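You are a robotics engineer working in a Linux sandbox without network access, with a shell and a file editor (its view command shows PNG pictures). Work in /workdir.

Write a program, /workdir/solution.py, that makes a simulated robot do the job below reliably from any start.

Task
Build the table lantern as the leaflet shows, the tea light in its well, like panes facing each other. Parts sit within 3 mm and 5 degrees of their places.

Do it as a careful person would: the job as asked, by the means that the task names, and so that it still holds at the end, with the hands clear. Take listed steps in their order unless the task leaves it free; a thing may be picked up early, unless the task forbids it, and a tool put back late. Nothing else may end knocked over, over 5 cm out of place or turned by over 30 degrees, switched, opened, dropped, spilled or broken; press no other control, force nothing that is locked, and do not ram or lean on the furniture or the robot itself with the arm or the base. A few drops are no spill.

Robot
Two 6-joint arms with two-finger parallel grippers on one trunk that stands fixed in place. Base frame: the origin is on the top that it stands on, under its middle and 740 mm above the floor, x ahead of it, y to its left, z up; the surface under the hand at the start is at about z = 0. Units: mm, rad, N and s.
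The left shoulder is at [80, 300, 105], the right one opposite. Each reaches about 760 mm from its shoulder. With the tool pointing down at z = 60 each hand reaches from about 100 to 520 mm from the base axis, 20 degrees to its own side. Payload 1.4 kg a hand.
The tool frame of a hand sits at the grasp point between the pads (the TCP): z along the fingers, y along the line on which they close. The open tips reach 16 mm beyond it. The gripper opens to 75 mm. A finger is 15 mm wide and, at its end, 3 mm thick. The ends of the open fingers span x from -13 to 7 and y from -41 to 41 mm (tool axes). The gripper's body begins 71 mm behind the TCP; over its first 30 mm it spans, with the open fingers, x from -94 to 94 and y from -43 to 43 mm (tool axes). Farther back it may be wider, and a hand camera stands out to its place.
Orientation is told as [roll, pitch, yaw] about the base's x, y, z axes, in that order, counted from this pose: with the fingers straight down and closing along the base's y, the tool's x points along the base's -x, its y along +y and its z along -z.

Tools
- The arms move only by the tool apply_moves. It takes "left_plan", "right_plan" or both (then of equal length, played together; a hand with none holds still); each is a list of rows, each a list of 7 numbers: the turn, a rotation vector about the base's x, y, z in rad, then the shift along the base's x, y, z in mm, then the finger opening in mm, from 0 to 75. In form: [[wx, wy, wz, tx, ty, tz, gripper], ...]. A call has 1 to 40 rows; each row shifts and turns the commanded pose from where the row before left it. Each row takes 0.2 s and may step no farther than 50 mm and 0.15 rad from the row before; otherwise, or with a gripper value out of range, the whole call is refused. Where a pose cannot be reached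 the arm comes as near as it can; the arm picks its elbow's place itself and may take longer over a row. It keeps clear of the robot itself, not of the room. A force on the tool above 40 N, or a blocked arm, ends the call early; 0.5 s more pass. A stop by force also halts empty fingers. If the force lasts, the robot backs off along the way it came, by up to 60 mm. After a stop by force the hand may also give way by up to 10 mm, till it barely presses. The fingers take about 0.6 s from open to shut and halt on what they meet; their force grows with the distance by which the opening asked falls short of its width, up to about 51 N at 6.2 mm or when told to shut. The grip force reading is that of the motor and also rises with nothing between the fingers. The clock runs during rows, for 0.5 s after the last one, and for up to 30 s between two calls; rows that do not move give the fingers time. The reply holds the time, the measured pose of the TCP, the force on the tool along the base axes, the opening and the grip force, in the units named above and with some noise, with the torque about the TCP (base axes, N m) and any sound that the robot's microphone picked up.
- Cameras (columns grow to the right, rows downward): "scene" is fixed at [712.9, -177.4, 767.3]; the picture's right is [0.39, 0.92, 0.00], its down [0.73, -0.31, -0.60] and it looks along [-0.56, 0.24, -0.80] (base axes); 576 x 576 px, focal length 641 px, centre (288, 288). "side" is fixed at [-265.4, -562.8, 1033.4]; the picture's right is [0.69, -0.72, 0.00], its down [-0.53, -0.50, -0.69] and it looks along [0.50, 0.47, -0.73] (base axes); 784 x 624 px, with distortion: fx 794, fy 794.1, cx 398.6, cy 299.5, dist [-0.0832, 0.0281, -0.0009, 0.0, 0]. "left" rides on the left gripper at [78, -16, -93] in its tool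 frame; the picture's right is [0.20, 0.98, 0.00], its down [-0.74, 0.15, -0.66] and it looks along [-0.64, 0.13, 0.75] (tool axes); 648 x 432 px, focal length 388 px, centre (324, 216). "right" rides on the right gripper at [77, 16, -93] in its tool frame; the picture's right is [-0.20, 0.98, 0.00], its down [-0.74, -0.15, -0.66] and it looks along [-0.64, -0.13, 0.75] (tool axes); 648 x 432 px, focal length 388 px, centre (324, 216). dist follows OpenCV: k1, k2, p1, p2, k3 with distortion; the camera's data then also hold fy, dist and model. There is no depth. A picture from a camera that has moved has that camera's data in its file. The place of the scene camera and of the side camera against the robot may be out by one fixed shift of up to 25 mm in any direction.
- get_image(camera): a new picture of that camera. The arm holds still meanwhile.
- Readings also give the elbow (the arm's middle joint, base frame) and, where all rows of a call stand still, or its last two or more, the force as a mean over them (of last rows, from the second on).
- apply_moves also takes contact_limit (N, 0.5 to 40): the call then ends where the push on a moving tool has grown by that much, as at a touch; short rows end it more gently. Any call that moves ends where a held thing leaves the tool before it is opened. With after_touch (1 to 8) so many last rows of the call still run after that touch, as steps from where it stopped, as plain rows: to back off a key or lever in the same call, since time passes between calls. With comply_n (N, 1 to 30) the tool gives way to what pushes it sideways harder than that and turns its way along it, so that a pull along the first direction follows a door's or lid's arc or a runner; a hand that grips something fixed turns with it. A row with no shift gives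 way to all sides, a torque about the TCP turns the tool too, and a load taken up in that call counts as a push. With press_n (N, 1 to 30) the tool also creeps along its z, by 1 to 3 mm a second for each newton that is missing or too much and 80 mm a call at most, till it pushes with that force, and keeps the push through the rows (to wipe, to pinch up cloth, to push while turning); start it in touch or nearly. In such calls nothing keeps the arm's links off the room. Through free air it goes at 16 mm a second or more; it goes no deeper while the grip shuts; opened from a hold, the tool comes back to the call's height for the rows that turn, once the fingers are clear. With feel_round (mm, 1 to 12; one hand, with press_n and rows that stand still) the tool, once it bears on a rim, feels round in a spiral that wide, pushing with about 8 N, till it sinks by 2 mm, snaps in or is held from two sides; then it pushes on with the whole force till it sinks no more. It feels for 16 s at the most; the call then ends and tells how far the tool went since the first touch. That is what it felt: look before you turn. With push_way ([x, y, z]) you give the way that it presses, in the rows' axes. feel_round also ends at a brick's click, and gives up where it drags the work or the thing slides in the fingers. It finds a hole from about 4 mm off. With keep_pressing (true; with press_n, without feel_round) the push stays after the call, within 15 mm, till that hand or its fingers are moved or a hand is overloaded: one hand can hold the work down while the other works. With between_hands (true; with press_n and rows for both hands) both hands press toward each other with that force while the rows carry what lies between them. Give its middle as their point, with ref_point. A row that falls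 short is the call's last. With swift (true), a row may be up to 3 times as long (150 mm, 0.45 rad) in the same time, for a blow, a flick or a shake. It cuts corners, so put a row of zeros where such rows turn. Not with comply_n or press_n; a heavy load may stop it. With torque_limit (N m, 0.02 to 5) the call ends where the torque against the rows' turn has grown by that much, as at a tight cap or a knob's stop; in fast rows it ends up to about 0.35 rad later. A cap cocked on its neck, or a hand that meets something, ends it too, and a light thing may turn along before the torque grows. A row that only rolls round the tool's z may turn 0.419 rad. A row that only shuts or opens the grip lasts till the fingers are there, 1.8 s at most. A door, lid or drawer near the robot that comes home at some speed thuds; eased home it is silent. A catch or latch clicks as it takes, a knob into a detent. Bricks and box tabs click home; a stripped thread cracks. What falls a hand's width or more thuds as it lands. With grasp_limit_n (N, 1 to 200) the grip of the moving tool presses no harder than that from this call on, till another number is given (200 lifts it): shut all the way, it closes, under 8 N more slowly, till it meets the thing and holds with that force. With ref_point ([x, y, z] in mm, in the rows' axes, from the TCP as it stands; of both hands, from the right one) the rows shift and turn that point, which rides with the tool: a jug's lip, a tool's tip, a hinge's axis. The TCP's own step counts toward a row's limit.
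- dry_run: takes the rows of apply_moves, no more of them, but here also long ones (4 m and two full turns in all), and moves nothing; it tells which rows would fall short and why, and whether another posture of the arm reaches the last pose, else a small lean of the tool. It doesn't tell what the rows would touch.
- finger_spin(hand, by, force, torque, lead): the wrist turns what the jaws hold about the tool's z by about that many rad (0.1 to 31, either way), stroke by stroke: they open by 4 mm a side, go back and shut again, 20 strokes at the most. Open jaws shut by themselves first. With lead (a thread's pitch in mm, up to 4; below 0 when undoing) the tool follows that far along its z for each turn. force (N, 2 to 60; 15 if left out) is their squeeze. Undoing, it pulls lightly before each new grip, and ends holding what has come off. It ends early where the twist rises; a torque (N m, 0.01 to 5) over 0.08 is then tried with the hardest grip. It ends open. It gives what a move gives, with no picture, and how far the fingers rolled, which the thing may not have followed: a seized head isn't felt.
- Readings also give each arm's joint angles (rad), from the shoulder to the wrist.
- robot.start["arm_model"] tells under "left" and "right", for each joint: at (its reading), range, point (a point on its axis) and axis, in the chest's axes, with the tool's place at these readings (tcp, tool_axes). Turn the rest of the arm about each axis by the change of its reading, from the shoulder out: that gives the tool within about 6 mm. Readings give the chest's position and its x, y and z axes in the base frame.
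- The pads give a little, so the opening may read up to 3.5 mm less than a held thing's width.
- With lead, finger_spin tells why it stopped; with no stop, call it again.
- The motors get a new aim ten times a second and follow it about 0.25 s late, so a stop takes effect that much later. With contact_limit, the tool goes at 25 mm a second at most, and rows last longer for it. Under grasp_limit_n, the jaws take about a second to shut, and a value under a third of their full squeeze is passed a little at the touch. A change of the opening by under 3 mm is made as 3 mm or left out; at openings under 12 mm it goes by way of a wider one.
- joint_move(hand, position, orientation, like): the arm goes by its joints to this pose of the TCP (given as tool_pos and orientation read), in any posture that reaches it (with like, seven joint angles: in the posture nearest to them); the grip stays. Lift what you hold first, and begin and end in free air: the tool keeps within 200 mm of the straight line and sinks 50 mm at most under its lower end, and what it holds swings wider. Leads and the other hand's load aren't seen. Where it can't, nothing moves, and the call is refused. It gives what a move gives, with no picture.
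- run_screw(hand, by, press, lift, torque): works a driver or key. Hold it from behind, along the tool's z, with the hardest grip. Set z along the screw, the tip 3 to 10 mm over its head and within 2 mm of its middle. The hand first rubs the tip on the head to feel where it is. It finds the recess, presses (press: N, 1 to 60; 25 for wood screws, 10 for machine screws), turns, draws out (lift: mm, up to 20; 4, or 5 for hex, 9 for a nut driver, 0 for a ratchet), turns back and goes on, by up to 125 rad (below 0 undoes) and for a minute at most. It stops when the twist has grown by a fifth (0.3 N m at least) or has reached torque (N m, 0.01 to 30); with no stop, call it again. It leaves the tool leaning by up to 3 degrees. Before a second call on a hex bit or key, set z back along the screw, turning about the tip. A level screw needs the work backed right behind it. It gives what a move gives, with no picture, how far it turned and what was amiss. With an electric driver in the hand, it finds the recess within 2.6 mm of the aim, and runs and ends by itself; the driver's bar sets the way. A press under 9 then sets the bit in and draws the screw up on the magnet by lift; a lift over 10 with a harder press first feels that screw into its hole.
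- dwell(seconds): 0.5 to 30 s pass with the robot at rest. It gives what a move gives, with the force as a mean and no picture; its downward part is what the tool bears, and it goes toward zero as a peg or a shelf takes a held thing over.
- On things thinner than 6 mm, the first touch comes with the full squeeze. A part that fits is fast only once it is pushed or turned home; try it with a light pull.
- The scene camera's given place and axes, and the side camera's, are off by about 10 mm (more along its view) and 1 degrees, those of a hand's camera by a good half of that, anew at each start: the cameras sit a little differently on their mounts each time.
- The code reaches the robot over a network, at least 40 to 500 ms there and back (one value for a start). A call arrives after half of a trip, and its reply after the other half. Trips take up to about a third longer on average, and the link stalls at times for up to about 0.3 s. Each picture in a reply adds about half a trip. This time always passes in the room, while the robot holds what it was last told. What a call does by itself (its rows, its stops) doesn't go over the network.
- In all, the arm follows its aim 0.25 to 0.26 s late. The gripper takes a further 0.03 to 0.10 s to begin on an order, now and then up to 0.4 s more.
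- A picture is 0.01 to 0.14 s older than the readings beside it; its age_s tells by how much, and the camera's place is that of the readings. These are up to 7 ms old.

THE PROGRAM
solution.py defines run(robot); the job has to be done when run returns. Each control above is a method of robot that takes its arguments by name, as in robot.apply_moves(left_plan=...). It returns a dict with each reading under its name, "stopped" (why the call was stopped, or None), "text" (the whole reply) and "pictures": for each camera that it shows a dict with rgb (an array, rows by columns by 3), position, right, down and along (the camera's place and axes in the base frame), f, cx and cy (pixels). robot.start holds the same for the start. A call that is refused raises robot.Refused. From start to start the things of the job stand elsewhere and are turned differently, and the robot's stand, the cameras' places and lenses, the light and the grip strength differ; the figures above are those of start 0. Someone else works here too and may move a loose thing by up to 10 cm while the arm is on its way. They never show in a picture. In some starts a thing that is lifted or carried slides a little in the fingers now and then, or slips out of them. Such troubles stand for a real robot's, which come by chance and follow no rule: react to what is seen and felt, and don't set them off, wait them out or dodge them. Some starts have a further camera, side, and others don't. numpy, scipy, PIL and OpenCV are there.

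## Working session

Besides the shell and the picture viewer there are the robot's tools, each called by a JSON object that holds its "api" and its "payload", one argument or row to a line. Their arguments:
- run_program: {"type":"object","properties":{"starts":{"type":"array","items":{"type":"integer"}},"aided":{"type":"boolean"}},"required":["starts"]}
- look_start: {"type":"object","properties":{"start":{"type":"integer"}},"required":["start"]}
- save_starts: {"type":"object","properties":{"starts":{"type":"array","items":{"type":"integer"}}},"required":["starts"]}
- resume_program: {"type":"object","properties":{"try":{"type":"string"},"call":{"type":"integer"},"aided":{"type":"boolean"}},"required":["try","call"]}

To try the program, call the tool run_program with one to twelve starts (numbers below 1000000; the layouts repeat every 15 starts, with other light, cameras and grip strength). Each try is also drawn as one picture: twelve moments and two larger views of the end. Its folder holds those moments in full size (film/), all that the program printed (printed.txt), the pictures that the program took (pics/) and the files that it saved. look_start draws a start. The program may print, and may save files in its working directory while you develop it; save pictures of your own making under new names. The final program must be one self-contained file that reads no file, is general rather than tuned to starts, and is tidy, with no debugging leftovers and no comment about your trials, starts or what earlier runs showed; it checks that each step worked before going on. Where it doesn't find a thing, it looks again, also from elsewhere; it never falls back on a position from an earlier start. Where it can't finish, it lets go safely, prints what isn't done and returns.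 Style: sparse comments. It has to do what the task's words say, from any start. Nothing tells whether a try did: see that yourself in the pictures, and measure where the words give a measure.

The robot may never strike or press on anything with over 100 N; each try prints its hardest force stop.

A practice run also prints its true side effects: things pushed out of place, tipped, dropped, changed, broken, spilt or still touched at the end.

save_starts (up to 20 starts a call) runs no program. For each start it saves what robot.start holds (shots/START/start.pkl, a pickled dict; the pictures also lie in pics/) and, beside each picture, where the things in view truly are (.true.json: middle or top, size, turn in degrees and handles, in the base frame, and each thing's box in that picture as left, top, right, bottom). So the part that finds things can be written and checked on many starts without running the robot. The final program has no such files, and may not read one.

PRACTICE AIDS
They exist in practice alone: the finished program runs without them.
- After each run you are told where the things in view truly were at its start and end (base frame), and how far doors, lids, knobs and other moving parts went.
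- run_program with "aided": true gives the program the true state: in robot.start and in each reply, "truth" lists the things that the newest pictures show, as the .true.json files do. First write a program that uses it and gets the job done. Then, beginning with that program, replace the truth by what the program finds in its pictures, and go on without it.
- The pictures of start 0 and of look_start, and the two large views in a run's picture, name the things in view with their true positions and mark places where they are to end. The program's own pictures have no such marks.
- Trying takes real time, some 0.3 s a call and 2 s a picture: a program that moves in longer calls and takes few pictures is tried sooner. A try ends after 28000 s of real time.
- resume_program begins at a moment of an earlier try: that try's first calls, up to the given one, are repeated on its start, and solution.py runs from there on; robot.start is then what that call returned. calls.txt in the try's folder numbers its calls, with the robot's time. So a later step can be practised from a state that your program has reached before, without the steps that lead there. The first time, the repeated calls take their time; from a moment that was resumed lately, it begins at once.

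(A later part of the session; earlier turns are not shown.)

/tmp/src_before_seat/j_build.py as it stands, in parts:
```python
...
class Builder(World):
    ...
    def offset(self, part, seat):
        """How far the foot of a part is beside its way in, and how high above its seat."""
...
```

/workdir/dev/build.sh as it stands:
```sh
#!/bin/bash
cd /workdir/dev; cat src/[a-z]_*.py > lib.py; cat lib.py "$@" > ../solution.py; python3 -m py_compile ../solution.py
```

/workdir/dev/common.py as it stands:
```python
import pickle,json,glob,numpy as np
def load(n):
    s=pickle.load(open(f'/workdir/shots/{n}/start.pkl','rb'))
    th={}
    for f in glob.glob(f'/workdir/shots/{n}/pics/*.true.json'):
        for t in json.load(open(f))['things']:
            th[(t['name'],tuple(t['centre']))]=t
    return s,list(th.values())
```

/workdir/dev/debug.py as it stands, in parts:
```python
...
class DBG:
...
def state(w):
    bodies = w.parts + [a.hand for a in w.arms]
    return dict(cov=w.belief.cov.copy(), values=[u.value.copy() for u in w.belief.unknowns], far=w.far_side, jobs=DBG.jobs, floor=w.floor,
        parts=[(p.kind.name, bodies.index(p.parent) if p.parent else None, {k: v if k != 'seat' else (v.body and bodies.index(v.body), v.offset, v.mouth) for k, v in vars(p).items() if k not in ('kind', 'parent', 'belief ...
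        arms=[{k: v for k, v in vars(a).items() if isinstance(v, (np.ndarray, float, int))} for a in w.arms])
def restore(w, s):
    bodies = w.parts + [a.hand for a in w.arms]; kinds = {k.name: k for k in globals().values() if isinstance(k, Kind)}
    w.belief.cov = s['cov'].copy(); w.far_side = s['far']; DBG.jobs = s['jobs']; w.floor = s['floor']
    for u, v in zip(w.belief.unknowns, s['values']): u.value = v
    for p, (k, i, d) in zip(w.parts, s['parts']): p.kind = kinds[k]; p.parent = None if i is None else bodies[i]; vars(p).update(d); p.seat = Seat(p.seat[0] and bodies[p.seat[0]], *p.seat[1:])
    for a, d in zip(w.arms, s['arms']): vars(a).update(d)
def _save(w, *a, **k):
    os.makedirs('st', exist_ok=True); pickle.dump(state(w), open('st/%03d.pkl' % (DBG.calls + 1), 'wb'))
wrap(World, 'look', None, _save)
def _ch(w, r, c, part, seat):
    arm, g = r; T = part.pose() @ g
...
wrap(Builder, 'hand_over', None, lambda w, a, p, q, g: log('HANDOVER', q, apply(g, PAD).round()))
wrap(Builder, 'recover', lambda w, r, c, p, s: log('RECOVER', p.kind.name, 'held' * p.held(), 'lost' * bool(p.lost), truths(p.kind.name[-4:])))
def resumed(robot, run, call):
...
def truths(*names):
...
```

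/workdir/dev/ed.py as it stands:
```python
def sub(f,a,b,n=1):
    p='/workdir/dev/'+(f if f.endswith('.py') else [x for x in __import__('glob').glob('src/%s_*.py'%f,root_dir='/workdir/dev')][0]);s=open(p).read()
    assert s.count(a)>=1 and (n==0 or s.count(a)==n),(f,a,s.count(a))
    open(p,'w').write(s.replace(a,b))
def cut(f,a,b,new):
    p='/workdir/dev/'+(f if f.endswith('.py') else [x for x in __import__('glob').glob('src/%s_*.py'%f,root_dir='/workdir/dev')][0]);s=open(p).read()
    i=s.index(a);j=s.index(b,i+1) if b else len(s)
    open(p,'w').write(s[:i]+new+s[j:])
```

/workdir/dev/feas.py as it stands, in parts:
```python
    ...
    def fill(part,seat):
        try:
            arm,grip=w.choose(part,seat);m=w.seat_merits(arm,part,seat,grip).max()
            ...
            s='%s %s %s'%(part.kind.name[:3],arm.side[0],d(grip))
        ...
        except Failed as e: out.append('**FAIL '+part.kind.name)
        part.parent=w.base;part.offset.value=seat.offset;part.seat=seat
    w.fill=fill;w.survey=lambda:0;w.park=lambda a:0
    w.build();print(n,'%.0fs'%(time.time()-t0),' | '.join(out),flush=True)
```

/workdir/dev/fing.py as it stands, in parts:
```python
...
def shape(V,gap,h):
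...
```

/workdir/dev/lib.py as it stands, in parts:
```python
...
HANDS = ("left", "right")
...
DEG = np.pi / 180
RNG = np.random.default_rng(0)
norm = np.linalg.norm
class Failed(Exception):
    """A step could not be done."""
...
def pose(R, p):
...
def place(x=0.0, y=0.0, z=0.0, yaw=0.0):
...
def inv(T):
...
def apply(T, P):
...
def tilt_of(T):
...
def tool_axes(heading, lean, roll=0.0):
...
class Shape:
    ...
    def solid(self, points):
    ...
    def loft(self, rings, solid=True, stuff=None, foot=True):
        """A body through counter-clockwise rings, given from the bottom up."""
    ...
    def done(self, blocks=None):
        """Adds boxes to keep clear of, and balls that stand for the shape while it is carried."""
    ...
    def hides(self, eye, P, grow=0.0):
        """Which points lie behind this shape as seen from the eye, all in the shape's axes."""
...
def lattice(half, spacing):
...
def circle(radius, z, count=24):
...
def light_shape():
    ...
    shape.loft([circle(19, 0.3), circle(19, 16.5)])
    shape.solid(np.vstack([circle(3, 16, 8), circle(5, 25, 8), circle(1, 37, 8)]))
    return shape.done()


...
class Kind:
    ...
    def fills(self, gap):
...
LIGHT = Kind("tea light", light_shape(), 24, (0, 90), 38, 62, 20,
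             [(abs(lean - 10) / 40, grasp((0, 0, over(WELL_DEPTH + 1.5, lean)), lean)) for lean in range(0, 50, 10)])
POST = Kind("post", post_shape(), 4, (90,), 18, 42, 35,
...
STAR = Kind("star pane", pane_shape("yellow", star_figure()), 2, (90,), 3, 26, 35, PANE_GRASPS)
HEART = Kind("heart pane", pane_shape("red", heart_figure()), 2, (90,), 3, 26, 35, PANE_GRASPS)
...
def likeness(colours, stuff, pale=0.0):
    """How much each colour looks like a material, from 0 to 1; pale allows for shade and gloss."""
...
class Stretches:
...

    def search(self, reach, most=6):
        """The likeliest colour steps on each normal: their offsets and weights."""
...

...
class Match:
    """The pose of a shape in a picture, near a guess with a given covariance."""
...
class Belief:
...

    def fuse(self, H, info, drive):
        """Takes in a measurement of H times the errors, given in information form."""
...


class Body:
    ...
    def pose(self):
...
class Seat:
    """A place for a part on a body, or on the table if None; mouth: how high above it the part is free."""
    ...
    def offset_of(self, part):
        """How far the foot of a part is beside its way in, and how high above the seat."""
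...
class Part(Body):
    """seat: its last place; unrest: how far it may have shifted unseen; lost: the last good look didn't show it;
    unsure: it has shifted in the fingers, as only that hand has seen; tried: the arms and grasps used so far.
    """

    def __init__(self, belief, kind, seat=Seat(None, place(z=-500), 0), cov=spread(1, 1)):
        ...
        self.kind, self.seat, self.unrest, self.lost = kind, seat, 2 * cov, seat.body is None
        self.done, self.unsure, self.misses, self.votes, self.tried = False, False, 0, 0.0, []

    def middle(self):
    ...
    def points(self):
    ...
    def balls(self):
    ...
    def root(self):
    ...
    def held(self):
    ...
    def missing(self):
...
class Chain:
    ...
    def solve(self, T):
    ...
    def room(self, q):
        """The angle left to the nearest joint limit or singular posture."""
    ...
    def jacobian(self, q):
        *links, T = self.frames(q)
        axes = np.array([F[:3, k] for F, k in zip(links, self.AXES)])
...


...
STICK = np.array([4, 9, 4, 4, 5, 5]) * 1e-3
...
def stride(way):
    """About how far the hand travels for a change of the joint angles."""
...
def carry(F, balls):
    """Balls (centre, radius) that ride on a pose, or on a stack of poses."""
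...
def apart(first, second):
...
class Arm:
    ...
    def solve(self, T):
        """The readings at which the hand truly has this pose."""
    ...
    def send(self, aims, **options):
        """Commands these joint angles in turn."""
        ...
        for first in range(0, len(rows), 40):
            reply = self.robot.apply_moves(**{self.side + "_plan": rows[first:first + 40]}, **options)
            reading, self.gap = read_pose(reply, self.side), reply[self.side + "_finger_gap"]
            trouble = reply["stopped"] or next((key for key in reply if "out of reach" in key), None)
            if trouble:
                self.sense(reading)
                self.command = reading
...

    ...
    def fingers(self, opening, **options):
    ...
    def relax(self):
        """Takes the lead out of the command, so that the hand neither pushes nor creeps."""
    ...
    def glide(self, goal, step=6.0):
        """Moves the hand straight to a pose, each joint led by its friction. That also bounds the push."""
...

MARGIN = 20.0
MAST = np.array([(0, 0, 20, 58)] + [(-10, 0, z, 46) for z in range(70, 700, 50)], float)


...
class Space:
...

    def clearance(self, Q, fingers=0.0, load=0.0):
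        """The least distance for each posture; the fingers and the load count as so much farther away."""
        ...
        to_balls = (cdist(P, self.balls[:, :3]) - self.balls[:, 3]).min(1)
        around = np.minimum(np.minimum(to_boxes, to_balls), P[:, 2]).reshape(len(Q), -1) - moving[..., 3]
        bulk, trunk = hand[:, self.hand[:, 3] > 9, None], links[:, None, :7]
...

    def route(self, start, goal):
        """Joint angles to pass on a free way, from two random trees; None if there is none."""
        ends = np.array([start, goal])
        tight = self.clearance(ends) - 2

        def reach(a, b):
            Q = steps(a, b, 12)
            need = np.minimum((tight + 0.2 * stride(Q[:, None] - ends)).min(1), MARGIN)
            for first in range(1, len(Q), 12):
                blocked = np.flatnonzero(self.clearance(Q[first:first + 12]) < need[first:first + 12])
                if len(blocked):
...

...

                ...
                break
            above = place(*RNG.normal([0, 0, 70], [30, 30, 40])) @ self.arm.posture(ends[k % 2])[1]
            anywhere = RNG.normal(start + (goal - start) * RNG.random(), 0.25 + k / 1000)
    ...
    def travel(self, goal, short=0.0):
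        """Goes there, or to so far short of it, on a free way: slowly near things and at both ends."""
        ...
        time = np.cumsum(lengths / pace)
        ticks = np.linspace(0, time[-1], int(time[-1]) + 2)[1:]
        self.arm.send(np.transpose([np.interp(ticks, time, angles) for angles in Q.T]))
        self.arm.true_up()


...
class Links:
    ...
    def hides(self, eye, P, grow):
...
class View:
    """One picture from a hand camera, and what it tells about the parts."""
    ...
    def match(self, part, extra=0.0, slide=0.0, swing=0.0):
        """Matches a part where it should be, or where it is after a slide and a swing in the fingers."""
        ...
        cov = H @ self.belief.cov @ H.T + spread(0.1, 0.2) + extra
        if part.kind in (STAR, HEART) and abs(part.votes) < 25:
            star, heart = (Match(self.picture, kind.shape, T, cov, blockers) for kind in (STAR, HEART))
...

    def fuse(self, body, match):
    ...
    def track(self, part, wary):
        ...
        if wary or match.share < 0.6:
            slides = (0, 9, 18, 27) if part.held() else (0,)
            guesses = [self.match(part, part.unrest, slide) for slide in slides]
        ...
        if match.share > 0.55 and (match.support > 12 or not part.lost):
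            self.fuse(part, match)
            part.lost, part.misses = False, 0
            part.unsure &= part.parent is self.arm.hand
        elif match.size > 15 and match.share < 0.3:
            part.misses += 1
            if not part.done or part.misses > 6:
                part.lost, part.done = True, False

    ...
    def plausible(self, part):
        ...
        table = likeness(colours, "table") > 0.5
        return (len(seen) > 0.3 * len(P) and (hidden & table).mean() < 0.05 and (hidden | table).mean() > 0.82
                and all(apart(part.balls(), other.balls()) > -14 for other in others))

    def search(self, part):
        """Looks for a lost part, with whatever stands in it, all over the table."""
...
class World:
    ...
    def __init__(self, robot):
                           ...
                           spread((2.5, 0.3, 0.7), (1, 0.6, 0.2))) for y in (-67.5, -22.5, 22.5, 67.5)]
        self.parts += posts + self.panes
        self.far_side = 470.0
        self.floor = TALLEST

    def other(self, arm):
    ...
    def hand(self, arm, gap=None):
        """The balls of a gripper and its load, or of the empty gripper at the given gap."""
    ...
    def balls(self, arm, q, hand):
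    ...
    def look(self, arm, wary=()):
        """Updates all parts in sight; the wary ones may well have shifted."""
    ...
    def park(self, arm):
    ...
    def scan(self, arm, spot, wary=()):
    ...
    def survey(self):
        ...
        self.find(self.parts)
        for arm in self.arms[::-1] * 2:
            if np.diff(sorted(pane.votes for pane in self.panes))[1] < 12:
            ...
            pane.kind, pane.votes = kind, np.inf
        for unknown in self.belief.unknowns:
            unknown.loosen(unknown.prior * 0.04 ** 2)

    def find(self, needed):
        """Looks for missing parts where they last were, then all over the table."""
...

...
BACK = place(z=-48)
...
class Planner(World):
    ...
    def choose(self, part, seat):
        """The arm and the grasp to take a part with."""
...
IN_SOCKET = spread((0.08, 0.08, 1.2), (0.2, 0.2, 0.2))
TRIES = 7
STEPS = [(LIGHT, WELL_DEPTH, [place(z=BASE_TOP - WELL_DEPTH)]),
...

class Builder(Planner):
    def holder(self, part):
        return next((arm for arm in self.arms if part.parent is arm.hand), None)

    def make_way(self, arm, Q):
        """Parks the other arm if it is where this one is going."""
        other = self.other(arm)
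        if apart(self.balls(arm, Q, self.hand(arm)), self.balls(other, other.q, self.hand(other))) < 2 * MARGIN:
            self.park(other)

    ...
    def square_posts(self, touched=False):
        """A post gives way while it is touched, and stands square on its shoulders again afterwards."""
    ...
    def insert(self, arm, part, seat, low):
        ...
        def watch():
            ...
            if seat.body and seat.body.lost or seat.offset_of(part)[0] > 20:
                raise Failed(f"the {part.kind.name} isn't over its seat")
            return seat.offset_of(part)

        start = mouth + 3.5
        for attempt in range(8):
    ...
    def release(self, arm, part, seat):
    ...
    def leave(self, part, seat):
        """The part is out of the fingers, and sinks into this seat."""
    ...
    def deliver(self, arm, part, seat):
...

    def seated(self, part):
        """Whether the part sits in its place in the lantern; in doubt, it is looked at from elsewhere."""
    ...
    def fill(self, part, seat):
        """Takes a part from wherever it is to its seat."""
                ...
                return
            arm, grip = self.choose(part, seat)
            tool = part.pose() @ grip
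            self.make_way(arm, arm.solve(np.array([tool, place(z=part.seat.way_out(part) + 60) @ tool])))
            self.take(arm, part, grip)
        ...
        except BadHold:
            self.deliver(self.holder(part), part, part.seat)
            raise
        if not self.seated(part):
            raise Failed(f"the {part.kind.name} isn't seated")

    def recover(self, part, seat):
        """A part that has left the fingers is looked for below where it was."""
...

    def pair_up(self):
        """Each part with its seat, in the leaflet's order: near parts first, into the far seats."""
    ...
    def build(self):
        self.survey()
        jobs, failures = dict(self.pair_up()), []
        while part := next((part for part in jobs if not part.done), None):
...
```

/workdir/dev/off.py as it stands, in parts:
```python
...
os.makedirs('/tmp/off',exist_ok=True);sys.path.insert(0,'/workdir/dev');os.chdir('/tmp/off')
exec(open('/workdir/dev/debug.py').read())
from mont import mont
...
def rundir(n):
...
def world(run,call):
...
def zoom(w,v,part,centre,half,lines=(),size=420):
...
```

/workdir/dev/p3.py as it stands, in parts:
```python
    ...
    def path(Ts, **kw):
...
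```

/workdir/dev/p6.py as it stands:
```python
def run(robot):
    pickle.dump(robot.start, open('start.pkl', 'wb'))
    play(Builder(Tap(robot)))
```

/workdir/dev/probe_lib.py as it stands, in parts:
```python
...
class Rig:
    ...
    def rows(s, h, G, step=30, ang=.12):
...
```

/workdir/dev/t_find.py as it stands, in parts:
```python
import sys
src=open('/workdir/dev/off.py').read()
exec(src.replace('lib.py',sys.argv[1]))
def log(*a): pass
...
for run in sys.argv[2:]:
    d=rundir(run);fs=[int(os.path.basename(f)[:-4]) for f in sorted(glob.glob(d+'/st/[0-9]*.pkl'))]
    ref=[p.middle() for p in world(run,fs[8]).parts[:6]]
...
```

View /workdir/dev/v.png

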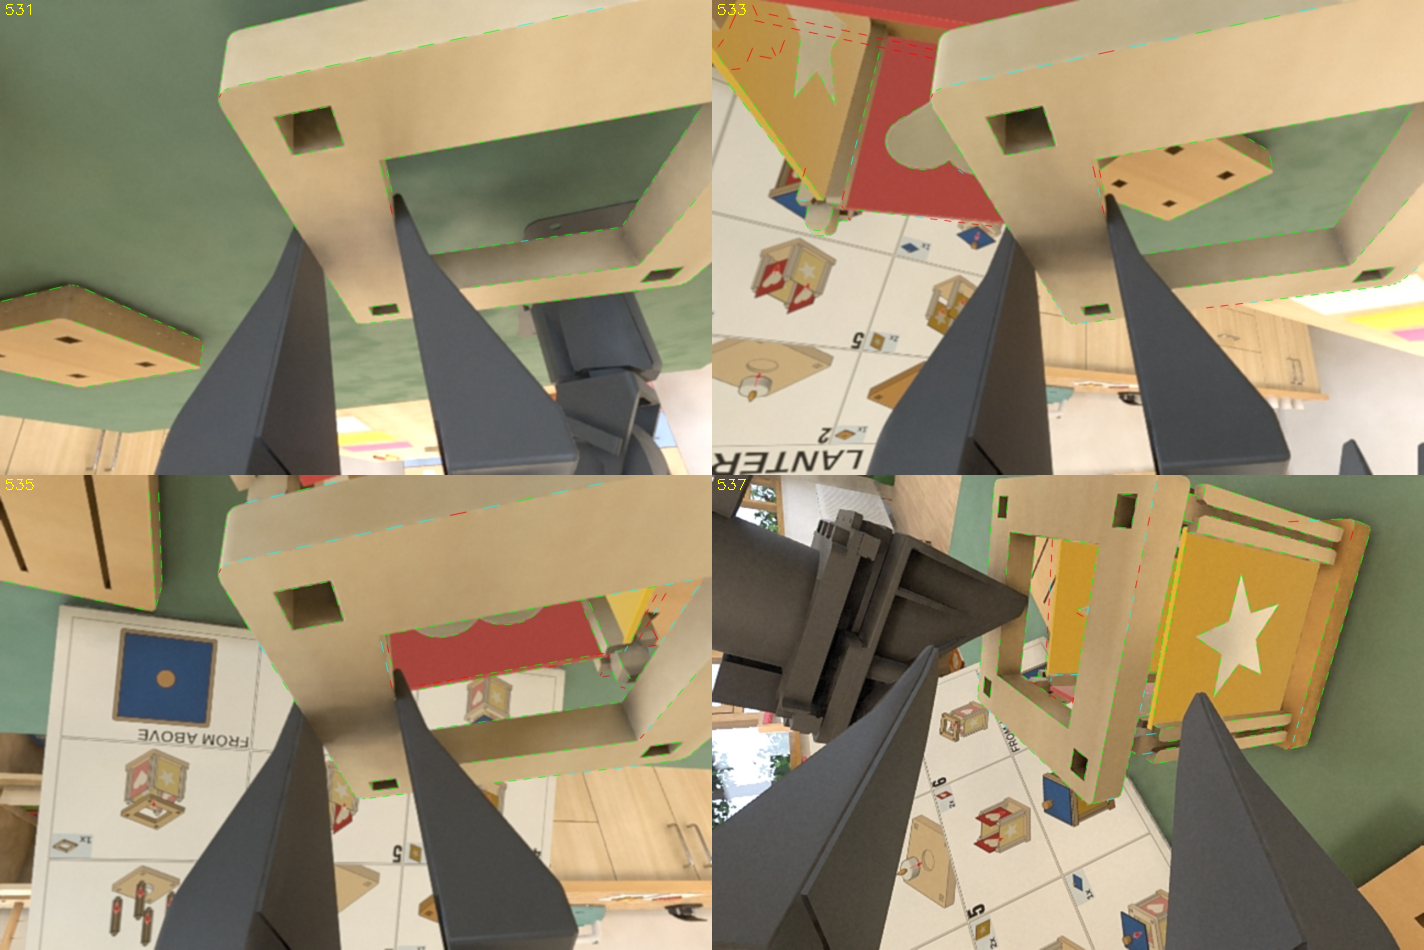

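```bash
cd /workdir/dev && cp -r src src_033 && cat > /tmp/e.py <<'E'
from ed import *
# votes only while tracking
cut('h', '        if part.kind in (STAR, HEART) and abs(part.votes) < 25:', '    def fuse(self', '''        matches = [Match(self.picture, kind.shape, T, cov, blockers) for kind in part.votes or [part.kind]]
        best = max(matches, key=Match.score)
        best.rivals = dict(zip(part.votes, matches))
        return best

''')
sub('h', '''            self.fuse(part, match)
            part.lost, part.misses = False, 0
            part.unsure &= part.parent is self.arm.hand
''', '''            self.fuse(part, match)
            part.lost, part.misses = False, 0
            part.unsure &= part.parent is self.arm.hand
            for kind, rival in match.rivals.items():
                part.votes[kind] += rival.support
''')
sub('h', "part.misses > 6", "part.misses > 2")
sub('h', "slides = (0, 9, 18, 27)", "slides = (-12, 0, 9, 18, 27)")
sub('e', "= False, False, 0, 0.0, []", "= False, False, 0, {}, []")
sub('e', '''unsure: it has shifted in the fingers, as only that hand has seen; tried: the arms and grasps used so far.
''', '''unsure: it has shifted in the fingers, as only that hand has seen; tried: the arms and grasps used so far;
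    votes: while its kind is open, how much speaks for each.
''')
sub('i', '''        self.parts += posts + self.panes
''', '''        for pane in self.panes:
            pane.votes = {STAR: 0.0, HEART: 0.0}
        self.parts += posts + self.panes
''')
cut('i', '        for arm in self.arms[::-1] * 2:', '        for unknown in self.belief.unknowns', '''        self.sort_panes()
''')
sub('i', '''    def find(self, needed):''', '''    def sort_panes(self):
        """Looks at the panes till it is clear which two are stars and which are hearts."""
        for arm in self.arms[::-1] * 3:
            leads = np.array([pane.votes[STAR] - pane.votes[HEART] for pane in self.panes])
            if (leads > 8).sum() == (leads < -8).sum() == 2:
                break
            self.scan(arm, self.panes[0].root().middle())
        for k, kind in zip(np.argsort(leads), (HEART, HEART, STAR, STAR)):
            self.panes[k].kind, self.panes[k].votes = kind, {}

    def find(self, needed):''')
# margins
sub('g', "MARGIN = 20.0\n", "MARGIN = 20.0\nWIDE_MARGIN = 38.0\n")
cut('g', '    def clearance(self, Q', '        links, T =', '''    def clearance(self, Q, **allowances):
        return self.clearances(Q, **allowances).min(1)

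    def clearances(self, Q, fingers=0.0, load=0.0):
        """Per posture, the distance to loose things and to all else; fingers and load count as so much farther off."""
''')
cut('g', '        around = np.minimum(', '    def route', '''        loose, fixed = (np.reshape([to_boxes, np.minimum(to_balls, P[:, 2])], (2, len(Q), -1)) - moving[..., 3]).min(2)
        bulk, trunk = hand[:, self.hand[:, 3] > 9, None], links[:, None, :7]
        own = norm(bulk[..., :3] - trunk[..., :3], axis=3) - bulk[..., 3] - trunk[..., 3] + 8
        height = (hand[..., 2] - hand[..., 3]).min(1) - self.floor
        return np.c_[loose, np.min([fixed, own.min((1, 2)), height, 300 * self.arm.chain.room(Q)], 0)]

''')
sub('g', "tight = self.clearance(ends) - 2\n", "tight, margins = self.clearances(ends) - 2, np.array([WIDE_MARGIN, MARGIN])\n")
sub('g', "need = np.minimum((tight + 0.2 * stride(Q[:, None] - ends)).min(1), MARGIN)", "need = np.minimum((tight + 0.2 * stride(Q[:, None] - ends)[..., None]).min(1), margins)")
sub('g', "np.flatnonzero(self.clearance(Q[first:first + 12]) < need[first:first + 12])", "np.flatnonzero((self.clearances(Q[first:first + 12]) < need[first:first + 12]).any(1))")
sub('g', '''            above = place(''', '''            margins = np.maximum(margins - 0.1, MARGIN)
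            above = place(''')
sub('g', '''        ticks = np.linspace(0, time[-1], int(time[-1]) + 2)[1:]
        self.arm.send(np.transpose([np.interp(ticks, time, angles) for angles in Q.T]))
''', '''        ticks = np.linspace(0, time[-1], int(time[-1]) + 2)
        aims = np.transpose([np.interp(ticks, time, angles) for angles in Q.T])
        self.arm.send(aims[1:] + np.clip(3 * np.diff(aims, axis=0), -STICK, STICK))
''')
# light
sub('c', '''    shape.solid(np.vstack([circle(3, 16, 8), circle(5, 25, 8), circle(1, 37, 8)]))
''', '''    shape.loft([circle(r, z, 12) for r, z in ((2.8, 18), (4.3, 24), (3.4, 31), (1, 37))], stuff="yellow", foot=False)
''')
sub('c', "for lean in range(0, 50, 10)])", "for lean in range(0, 60, 10)])")
# order, laying down
sub('k', '''class Builder(Planner):
''', '''class Builder(Planner):
    def __init__(self, robot):
        super().__init__(robot)
        self.jobs = {}

    def due(self):
        return next((part for part in self.jobs if not part.done), None)

''')
sub('k', '''                raise Failed(f"the {part.kind.name} isn't over its seat")
''', '''                raise Failed(f"the {part.kind.name} isn't over its seat")
            if seat.body is self.base and self.due() is not part and seat.offset_of(part)[1] > mouth:
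                raise Failed(f"the {self.due().kind.name} is out of its place")
''')
sub('k', '''                return
            arm, grip = self.choose(part, seat)
''', '''                return
            self.put_back()
            arm, grip = self.choose(part, seat)
''')
sub('k', '''            self.deliver(self.holder(part), part, part.seat)
            raise
''', '''            self.put_back()
            raise
''')
sub('k', '''    def seated(self, part):''', '''    def put_back(self):
        for part in self.parts:
            if arm := self.holder(part):
                self.deliver(arm, part, part.seat)

    def lay_down(self, arm, part):
        """Lowers a part on to a free spot of the table, as flat as the arm can hold it, and lets go."""
        count, height = 4000, 2 * MARGIN
        axes = tool_axes(*RNG.uniform([-1.5, -0.3, -1.6], [1.5, 1.3, 1.6], (count, 3)).T)
        tools = pose(axes, RNG.uniform([100, -450, 0], [450, 450, 0], (count, 3)))
        tools[:, 2, 3] = height - (carry(tools, self.hand(arm)) @ [0, 0, 1, -1]).min(1)
        middles = tools @ np.r_[apply(part.offset.value, part.kind.shape.middle), 1]
        space, tools = self.space(arm), tools[np.argsort(middles[:, 2])]
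        for T in tools[arm.chain.room(arm.solve(place(z=-height) @ tools)) > 0.1]:
            if space.clearance(arm.solve(T[None]))[0] > MARGIN + 5:
                space.travel(arm.solve(T))
                for _ in range(2):
                    arm.glide(place(z=-height - 2) @ T, 4)
                return self.release(arm, part, Seat(None, part.pose(), 0))
        raise Failed(f"no free spot for the {part.kind.name}")

    def seated(self, part):''')
cut('k', '        jobs, failures = dict(', None, '''        self.jobs, failures = dict(self.pair_up()), []
        while part := self.due():
            try:
                self.fill(part, self.jobs[part])
                part.done = True
                self.square_posts()
            except Failed as trouble:
                print(f"Setback: {trouble}.")
                self.recover()
                failures.append(part)
                if failures.count(part) == TRIES:
                    raise

    def finish(self):
        """Puts down what is still held, takes both hands away and tells what isn't done."""
        with contextlib.suppress(Failed):
            self.put_back()
        for part in self.parts * 3:
            if arm := self.holder(part):
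                with contextlib.suppress(Failed):
                    self.lay_down(arm, part)
        for arm in self.arms * 2:
            with contextlib.suppress(Failed):
                self.park(arm)
        left = [part.kind.name for part in self.jobs if not part.done] if self.jobs else ["all parts"]
        print("Not in place: " + ", ".join(left) if left else "The lantern is built.")


''')
cut('k', '    def recover(self', '    def pair_up', '''    def recover(self):
        """A part that has left the fingers is looked for below where it was."""
        for (part, goal), arm in itertools.product(self.jobs.items(), self.arms):
            if part.parent is not arm.hand:
                continue
            with contextlib.suppress(Failed):
                arm.relax()
            if not part.kind.fills(arm.gap):
                below = min(part.seat, goal, key=lambda seat: norm((seat.pose() - part.pose())[:2, 3]))
                if norm((below.pose() - part.pose())[:2, 3]) > 15:
                    below = Seat(None, place(*part.middle()[:2]), 0)
                self.leave(part, below)
                part.lost = True
                with contextlib.suppress(Failed):
                    arm.fingers(part.kind.opening)
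                    arm.glide(arm.hand.pose() @ BACK)

''')
sub('k', 'TRIES = 7', 'TRIES = 10')
sub('debug.py', '''lambda w, r, c, p, s: log('RECOVER', p.kind.name, 'held' * p.held(), 'lost' * bool(p.lost), truths(p.kind.name[-4:])))''', '''lambda w, r, c: [log('RECOVER', p.kind.name, 'held' * p.held(), 'lost' * bool(p.lost), truths(p.kind.name[-4:])) for p in [w.due()]])''')
sub('debug.py', "'offset', 'tried')}) for p in w.parts],", "'offset', 'tried', 'votes')}) for p in w.parts], tried=[[(a.side, g) for a, g in p.tried] for p in w.parts], votes=[list(p.votes.values()) for p in w.parts],")
sub('debug.py', "    for a, d in zip(w.arms, s['arms']): vars(a).update(d)\n", """    for a, d in zip(w.arms, s['arms']): vars(a).update(d)
    for k, p in enumerate(w.parts):
        p.votes = dict(zip((STAR, HEART), s['votes'][k])) if 'votes' in s else {STAR: 0., HEART: 0.} if p in w.panes and not s['jobs'] else {}
        p.tried = [(w.arms[HANDS.index(a)], g) for a, g in s['tried'][k]] if 'tried' in s else [(w.arms[0], place(z=999))] * bool(s['jobs'] and p.kind.width)
""")
sub('feas.py', "part.seat=seat\n", "part.seat=seat\n    for p in w.panes: p.votes={}\n")
E
PYTHONPATH=. python3 /tmp/e.py && ./build.sh debug.py p6.py && time (python3 t_find.py lib.py 33.42 33.31 33.32 33.33 33.34 33.35 & python3 t_find.py lib.py 33.36 33.37 33.38 33.39 33.40 33.41; wait)
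```

```text
lib.py [('base', 23), ('pane holder', 8), ('post holder', 12), ('roof', 25), ('tea light', 26), ('top frame', 16)] 70
33.42 10 roof [ 167. -156.   28.] [ 213. -169.   28.]
lib.py [('base', 26), ('pane holder', 11), ('post holder', 11), ('roof', 26), ('roof WRONG', 1), ('tea light', 24), ('top frame', 15)] 70
real	1m11.134s
user	2m19.450s
sys	0m1.202s
```

```bash
cd /workdir/dev && cat > /tmp/pl.py <<'E'
exec(open('/workdir/dev/off.py').read())
def log(*a): pass
def plausible(self, part):
    shape, back = part.kind.shape, inv(part.pose())
    P = apply(part.pose(), shape.middle + lattice(0.42 * np.ptp(shape.points, axis=0), 10))
    P[:, 2] = part.points()[:, 2].min()
    seen, colours = self.colours(P, part)
    hidden = shape.hides(apply(back, self.arm.camera.pose()[:3, 3]), apply(back, P[seen]))
    others = [other for other in self.world.parts if other.root() is not part and not other.missing()]
    table = likeness(colours, "table") > 0.5
    r=(len(seen)/len(P),(hidden & table).mean(),(hidden | table).mean(),min([apart(part.balls(), other.balls()) for other in others]+[99]))
    ok=r[0]>.3 and r[1]<.05 and r[2]>.82 and r[3]>-14
    good=norm(part.middle()-ref[w.parts.index(part)])<50
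    if ok!=good and (c,part) not in told: told.add((c,part));print(run,c,part.kind.name,'good'*int(good),np.round(r,2))
    return ok
View.plausible=plausible
told=set()
for run in sys.argv[1:]:
    d=rundir(run);fs=sorted(int(os.path.basename(f)[:-4]) for f in glob.glob(d+'/st/[0-9]*.pkl'))
    ref=[p.middle() for p in world(run,fs[8]).parts[:6]]
    for c in fs[:8]:
        w=world(run,c)
        for p in w.parts[:6]: p.lost=True;p.offset.value=place(z=-500)
        v=View(w,w.eye)
        for p in w.parts[:6]: v.search(p)
E
(python3 /tmp/pl.py 33.42 33.31 33.32 33.33 & python3 /tmp/pl.py 33.36 33.37 33.38 33.39; wait) 2>&1 | head -50
```

```text
33.36 12 pane holder good [ 0.27  0.    1.   31.97]
33.36 14 pane holder good [ 0.23  0.    1.   32.45]
33.38 12 pane holder good [ 0.24  0.    1.   34.93]
33.38 23 top frame good [ 0.89  0.    0.81 99.  ]
33.39 12 pane holder good [ 0.23  0.    1.   53.85]
33.39 19 pane holder good [ 0.25  0.    1.   99.  ]
33.39 23 top frame good [ 0.9   0.    0.82 99.  ]
33.42 10 pane holder good [ 0.2   0.    1.   38.79]
33.42 12 post holder good [ 0.19  0.    1.   47.38]
33.42 12 pane holder good [ 0.23  0.    1.   15.3 ]
33.42 14 pane holder good [ 0.25  0.    1.   15.67]
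33.42 22 pane holder good [ 0.12  0.    1.   43.66]
33.31 10 post holder good [ 0.27  0.    1.   59.97]
33.31 12 pane holder good [ 0.27  0.    1.   74.01]
33.32 10 post holder good [ 0.21  0.    1.   68.54]
33.33 10 post holder good [ 0.25  0.    1.   45.89]
33.33 12 pane holder good [ 0.21  0.    1.   39.07]
33.33 21 pane holder good [ 0.29  0.    1.   38.84]
```

```bash
cd /workdir/dev && cat > /tmp/e.py <<'E'
from ed import *
cut('h', '        return (len(seen) > 0.3 * len(P)', '    def search', '''        in_sight = len(seen) > len(P) * (0.05 if any(other.parent is part for other in self.world.parts) else 0.3)
        return (in_sight and (hidden & table).mean() < 0.05 and (hidden | table).mean() > 0.8
                and all(apart(part.balls(), other.balls()) > -14 for other in others))

''')
E
PYTHONPATH=. python3 /tmp/e.py && ./build.sh debug.py p6.py && cat > /tmp/fp.py <<'E'
exec(open('/workdir/dev/off.py').read())
for run,c in (('32.13',289),('32.13',293),('32.13',297),('26.13',279),('33.33',291)):
    try: w=world(run,c)
    except Exception as e: print(run,c,e);continue
    lost=[p for p in w.parts if p.lost]
    if not lost:
        lost=[p for p in w.panes if p.parent is None];lost[0].offset.value=place(z=-500);lost[0].lost=True
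    t=time.time();DBG.calls=c;w.look(w.eye);p=lost[0];print(run,c,p.lost,p.middle(),tilt_of(p.pose())/DEG,time.time()-t,[ (t['centre'],t['tilt']) for t in list(w.arms[0].robot.pics.values())[0]['truth'] or [] if 'pane' in t['name'] and t['tilt']>20])
E
python3 /tmp/fp.py 2>&1 | cut -c1-200 & python3 t_find.py lib.py 33.42 33.31 33.32 33.33 33.34 33.35; wait
```

```text
look right pane h 0.79/28; star p 0.85/72 
32.13 289 False [ 396.62 -358.04    1.52] 89.99131816926851 0.8389096260070801 [([397.0, -364.0, 2.0], 90)]
look right roof 0.84/10; pane h 0.78/11; heart  0.86/31; heart  0.86/15; star p 0.97/47 
32.13 293 False [ 396.88 -357.71    1.49] 89.9598866385824 0.6643037796020508 [([397.0, -364.0, 2.0], 90)]
look left roof 0.98/17; pane h 0.98/33; heart  0.90/21; heart  0.86/9; star p 0.94/39 
32.13 297 False [ 396.87 -358.66    1.49] 89.99915291061104 0.7272098064422607 [([397.0, -364.0, 2.0], 90)]
look right pane h 0.96/35; heart  0.83/27; heart  0.84/18; star p 0.83/19; star p 0.97/35 
26.13 279 False [ 486.05 -290.8     1.48] 90.02950098906416 0.6977612972259521 [([487.0, -298.0, 2.0], 90)]
look left top fr 0.85/25; base 0.85/13; post h 0.92/28; tea li 0.80/17; post 0.68/22; post 0.63/15; star p 0.76/16; post 0.66/43 
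33.33 291 False [416.48 113.63   8.98] 89.93452289966706 1.022479772567749 []
lib.py [('base', 25), ('pane holder', 19), ('post holder', 15), ('roof', 27), ('tea light', 26), ('top frame', 15)] 63
```

```bash
cd /workdir/dev && cat > /tmp/fl.py <<'E'
exec(open('/workdir/dev/off.py').read())
def log(*a): pass
ims=[]
for run,c in (('33.33',219),('33.33',231),('33.42',89),('33.32',95),('33.42',35),('33.41',285),('33.42',49),('33.42',67)):
    w=world(run,c);DBG.calls=c;w.look(w.eye);v=DBG.view;m=v.ms.get(w.light)
    if m is None or not hasattr(m,'edges'): continue
    e=m.edges;k=e.P[:,2]>17;print(run,c,m.fit[k].round(1),m.miss[k].round(1),e.P[k,2].round())
    ims.append(zoom(w,v,w.light,[0,0,22],26,[e.P[m.fit>.4],e.P[m.fit<=.4],[[0,0,z] for z in (16.5,20,25,30,35,40)]],size=330))
ims+=[ims[0]*0]*(8-len(ims))
cv2.imwrite('/workdir/dev/v.png',np.vstack([np.hstack(ims[:4]),np.hstack(ims[4:])]))
E
python3 /tmp/fl.py
```

```text
33.33 219 [0.7 0.6 0.6 0.9 0.4 0.6] [ 0.7  0.8 -0.2 -0.  -0.5 -0.1] [21. 21. 28. 28. 34. 34.]
33.33 231 [0.7 0.8 0.8 0.9 0.5 0.6] [ 0.6  0.3 -0.4 -0.2 -0.2  0. ] [21. 21. 28. 28. 34. 34.]
33.42 89 [0.7 0.9 0.7 0.4 0.3 0.8] [ 0.6  0.4  0.1  0.9  0.1 -0. ] [21. 21. 28. 28. 34. 34.]
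33.32 95 [0.9 0.9 0.6 0.7 0.5 0.3] [ 0.3  0.3  0.8  0.7 -0.8 -0.9] [21. 21. 28. 28. 34. 34.]
33.42 35 [0.5 0.7 0.9 1.  1.  0.9 1.  0.4] [ 0.8  0.4  0.2  0.   0.1 -0.4 -0.2 -1. ] [21. 21. 28. 24. 28. 34. 31. 34.]
33.41 285 [1.  0.9 0.8 0.9 0.7] [ 0.1  0.  -0.4 -0.3 -0.6] [24. 28. 34. 31. 34.]
33.42 49 [0.9 0.9 1. ] [-0.3  0.4 -0. ] [21. 28. 34.]
33.42 67 [0.9 0.6 0.5 0.7 0.9 0.9] [ 0.3  0.8  0.8  0.4 -0.1 -0.3] [21. 21. 28. 28. 34. 34.]
```

View /workdir/dev/v.png

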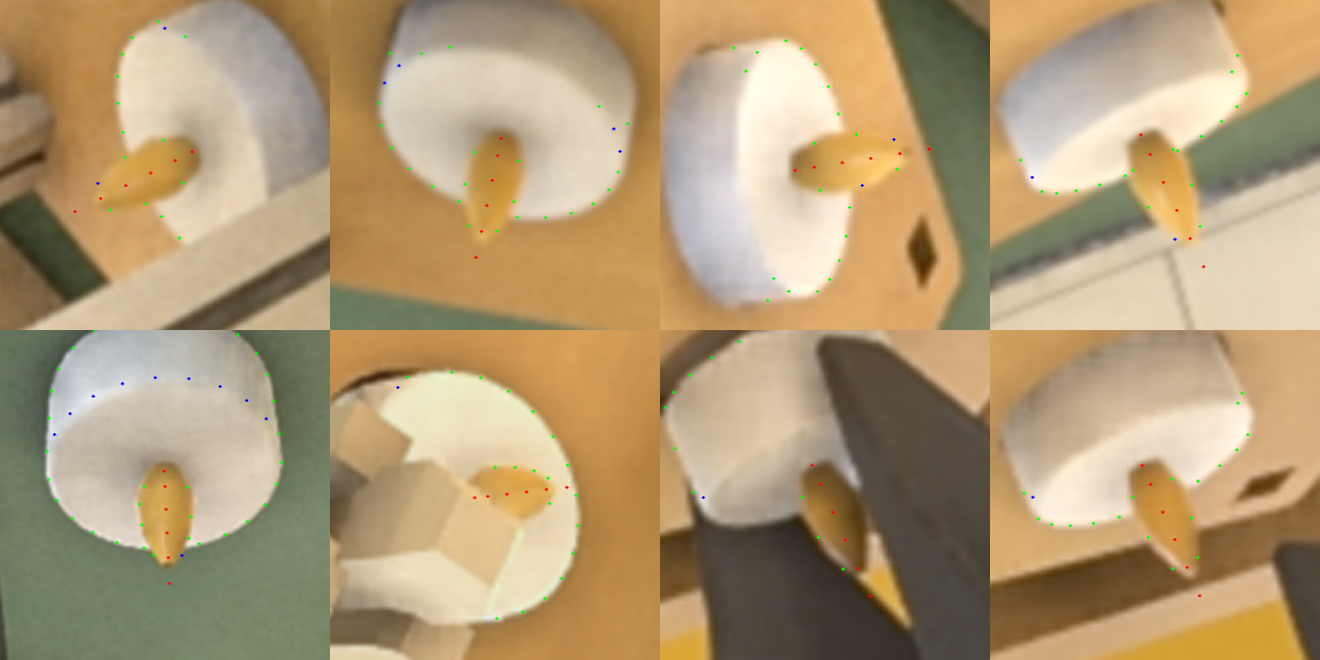

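```bash
cd /workdir/dev && cat > src/l_run.py <<'E'
def run(robot):
    builder = Builder(robot)
    try:
        builder.build()
    except Failed as trouble:
        print(f"Giving up: {trouble}.")
    builder.finish()
E
cat > /tmp/e.py <<'E'
from ed import *
sub('c', "((2.8, 18), (4.3, 24), (3.4, 31), (1, 37))", "((3.3, 18), (4.6, 23), (3.5, 30), (1, 36))")
sub('f', '''            reply = self.robot.apply_moves(**{self.side + "_plan": rows[first:first + 40]}, **options)
''', '''            try:
                reply = self.robot.apply_moves(**{self.side + "_plan": rows[first:first + 40]}, **options)
            except self.robot.Refused as refusal:
                reply = {**self.robot.dwell(seconds=0.5), "stopped": f"refused, {refusal}"}
''')
E
PYTHONPATH=. python3 /tmp/e.py && ./build.sh debug.py p6.py
```

```text
(no output)
```

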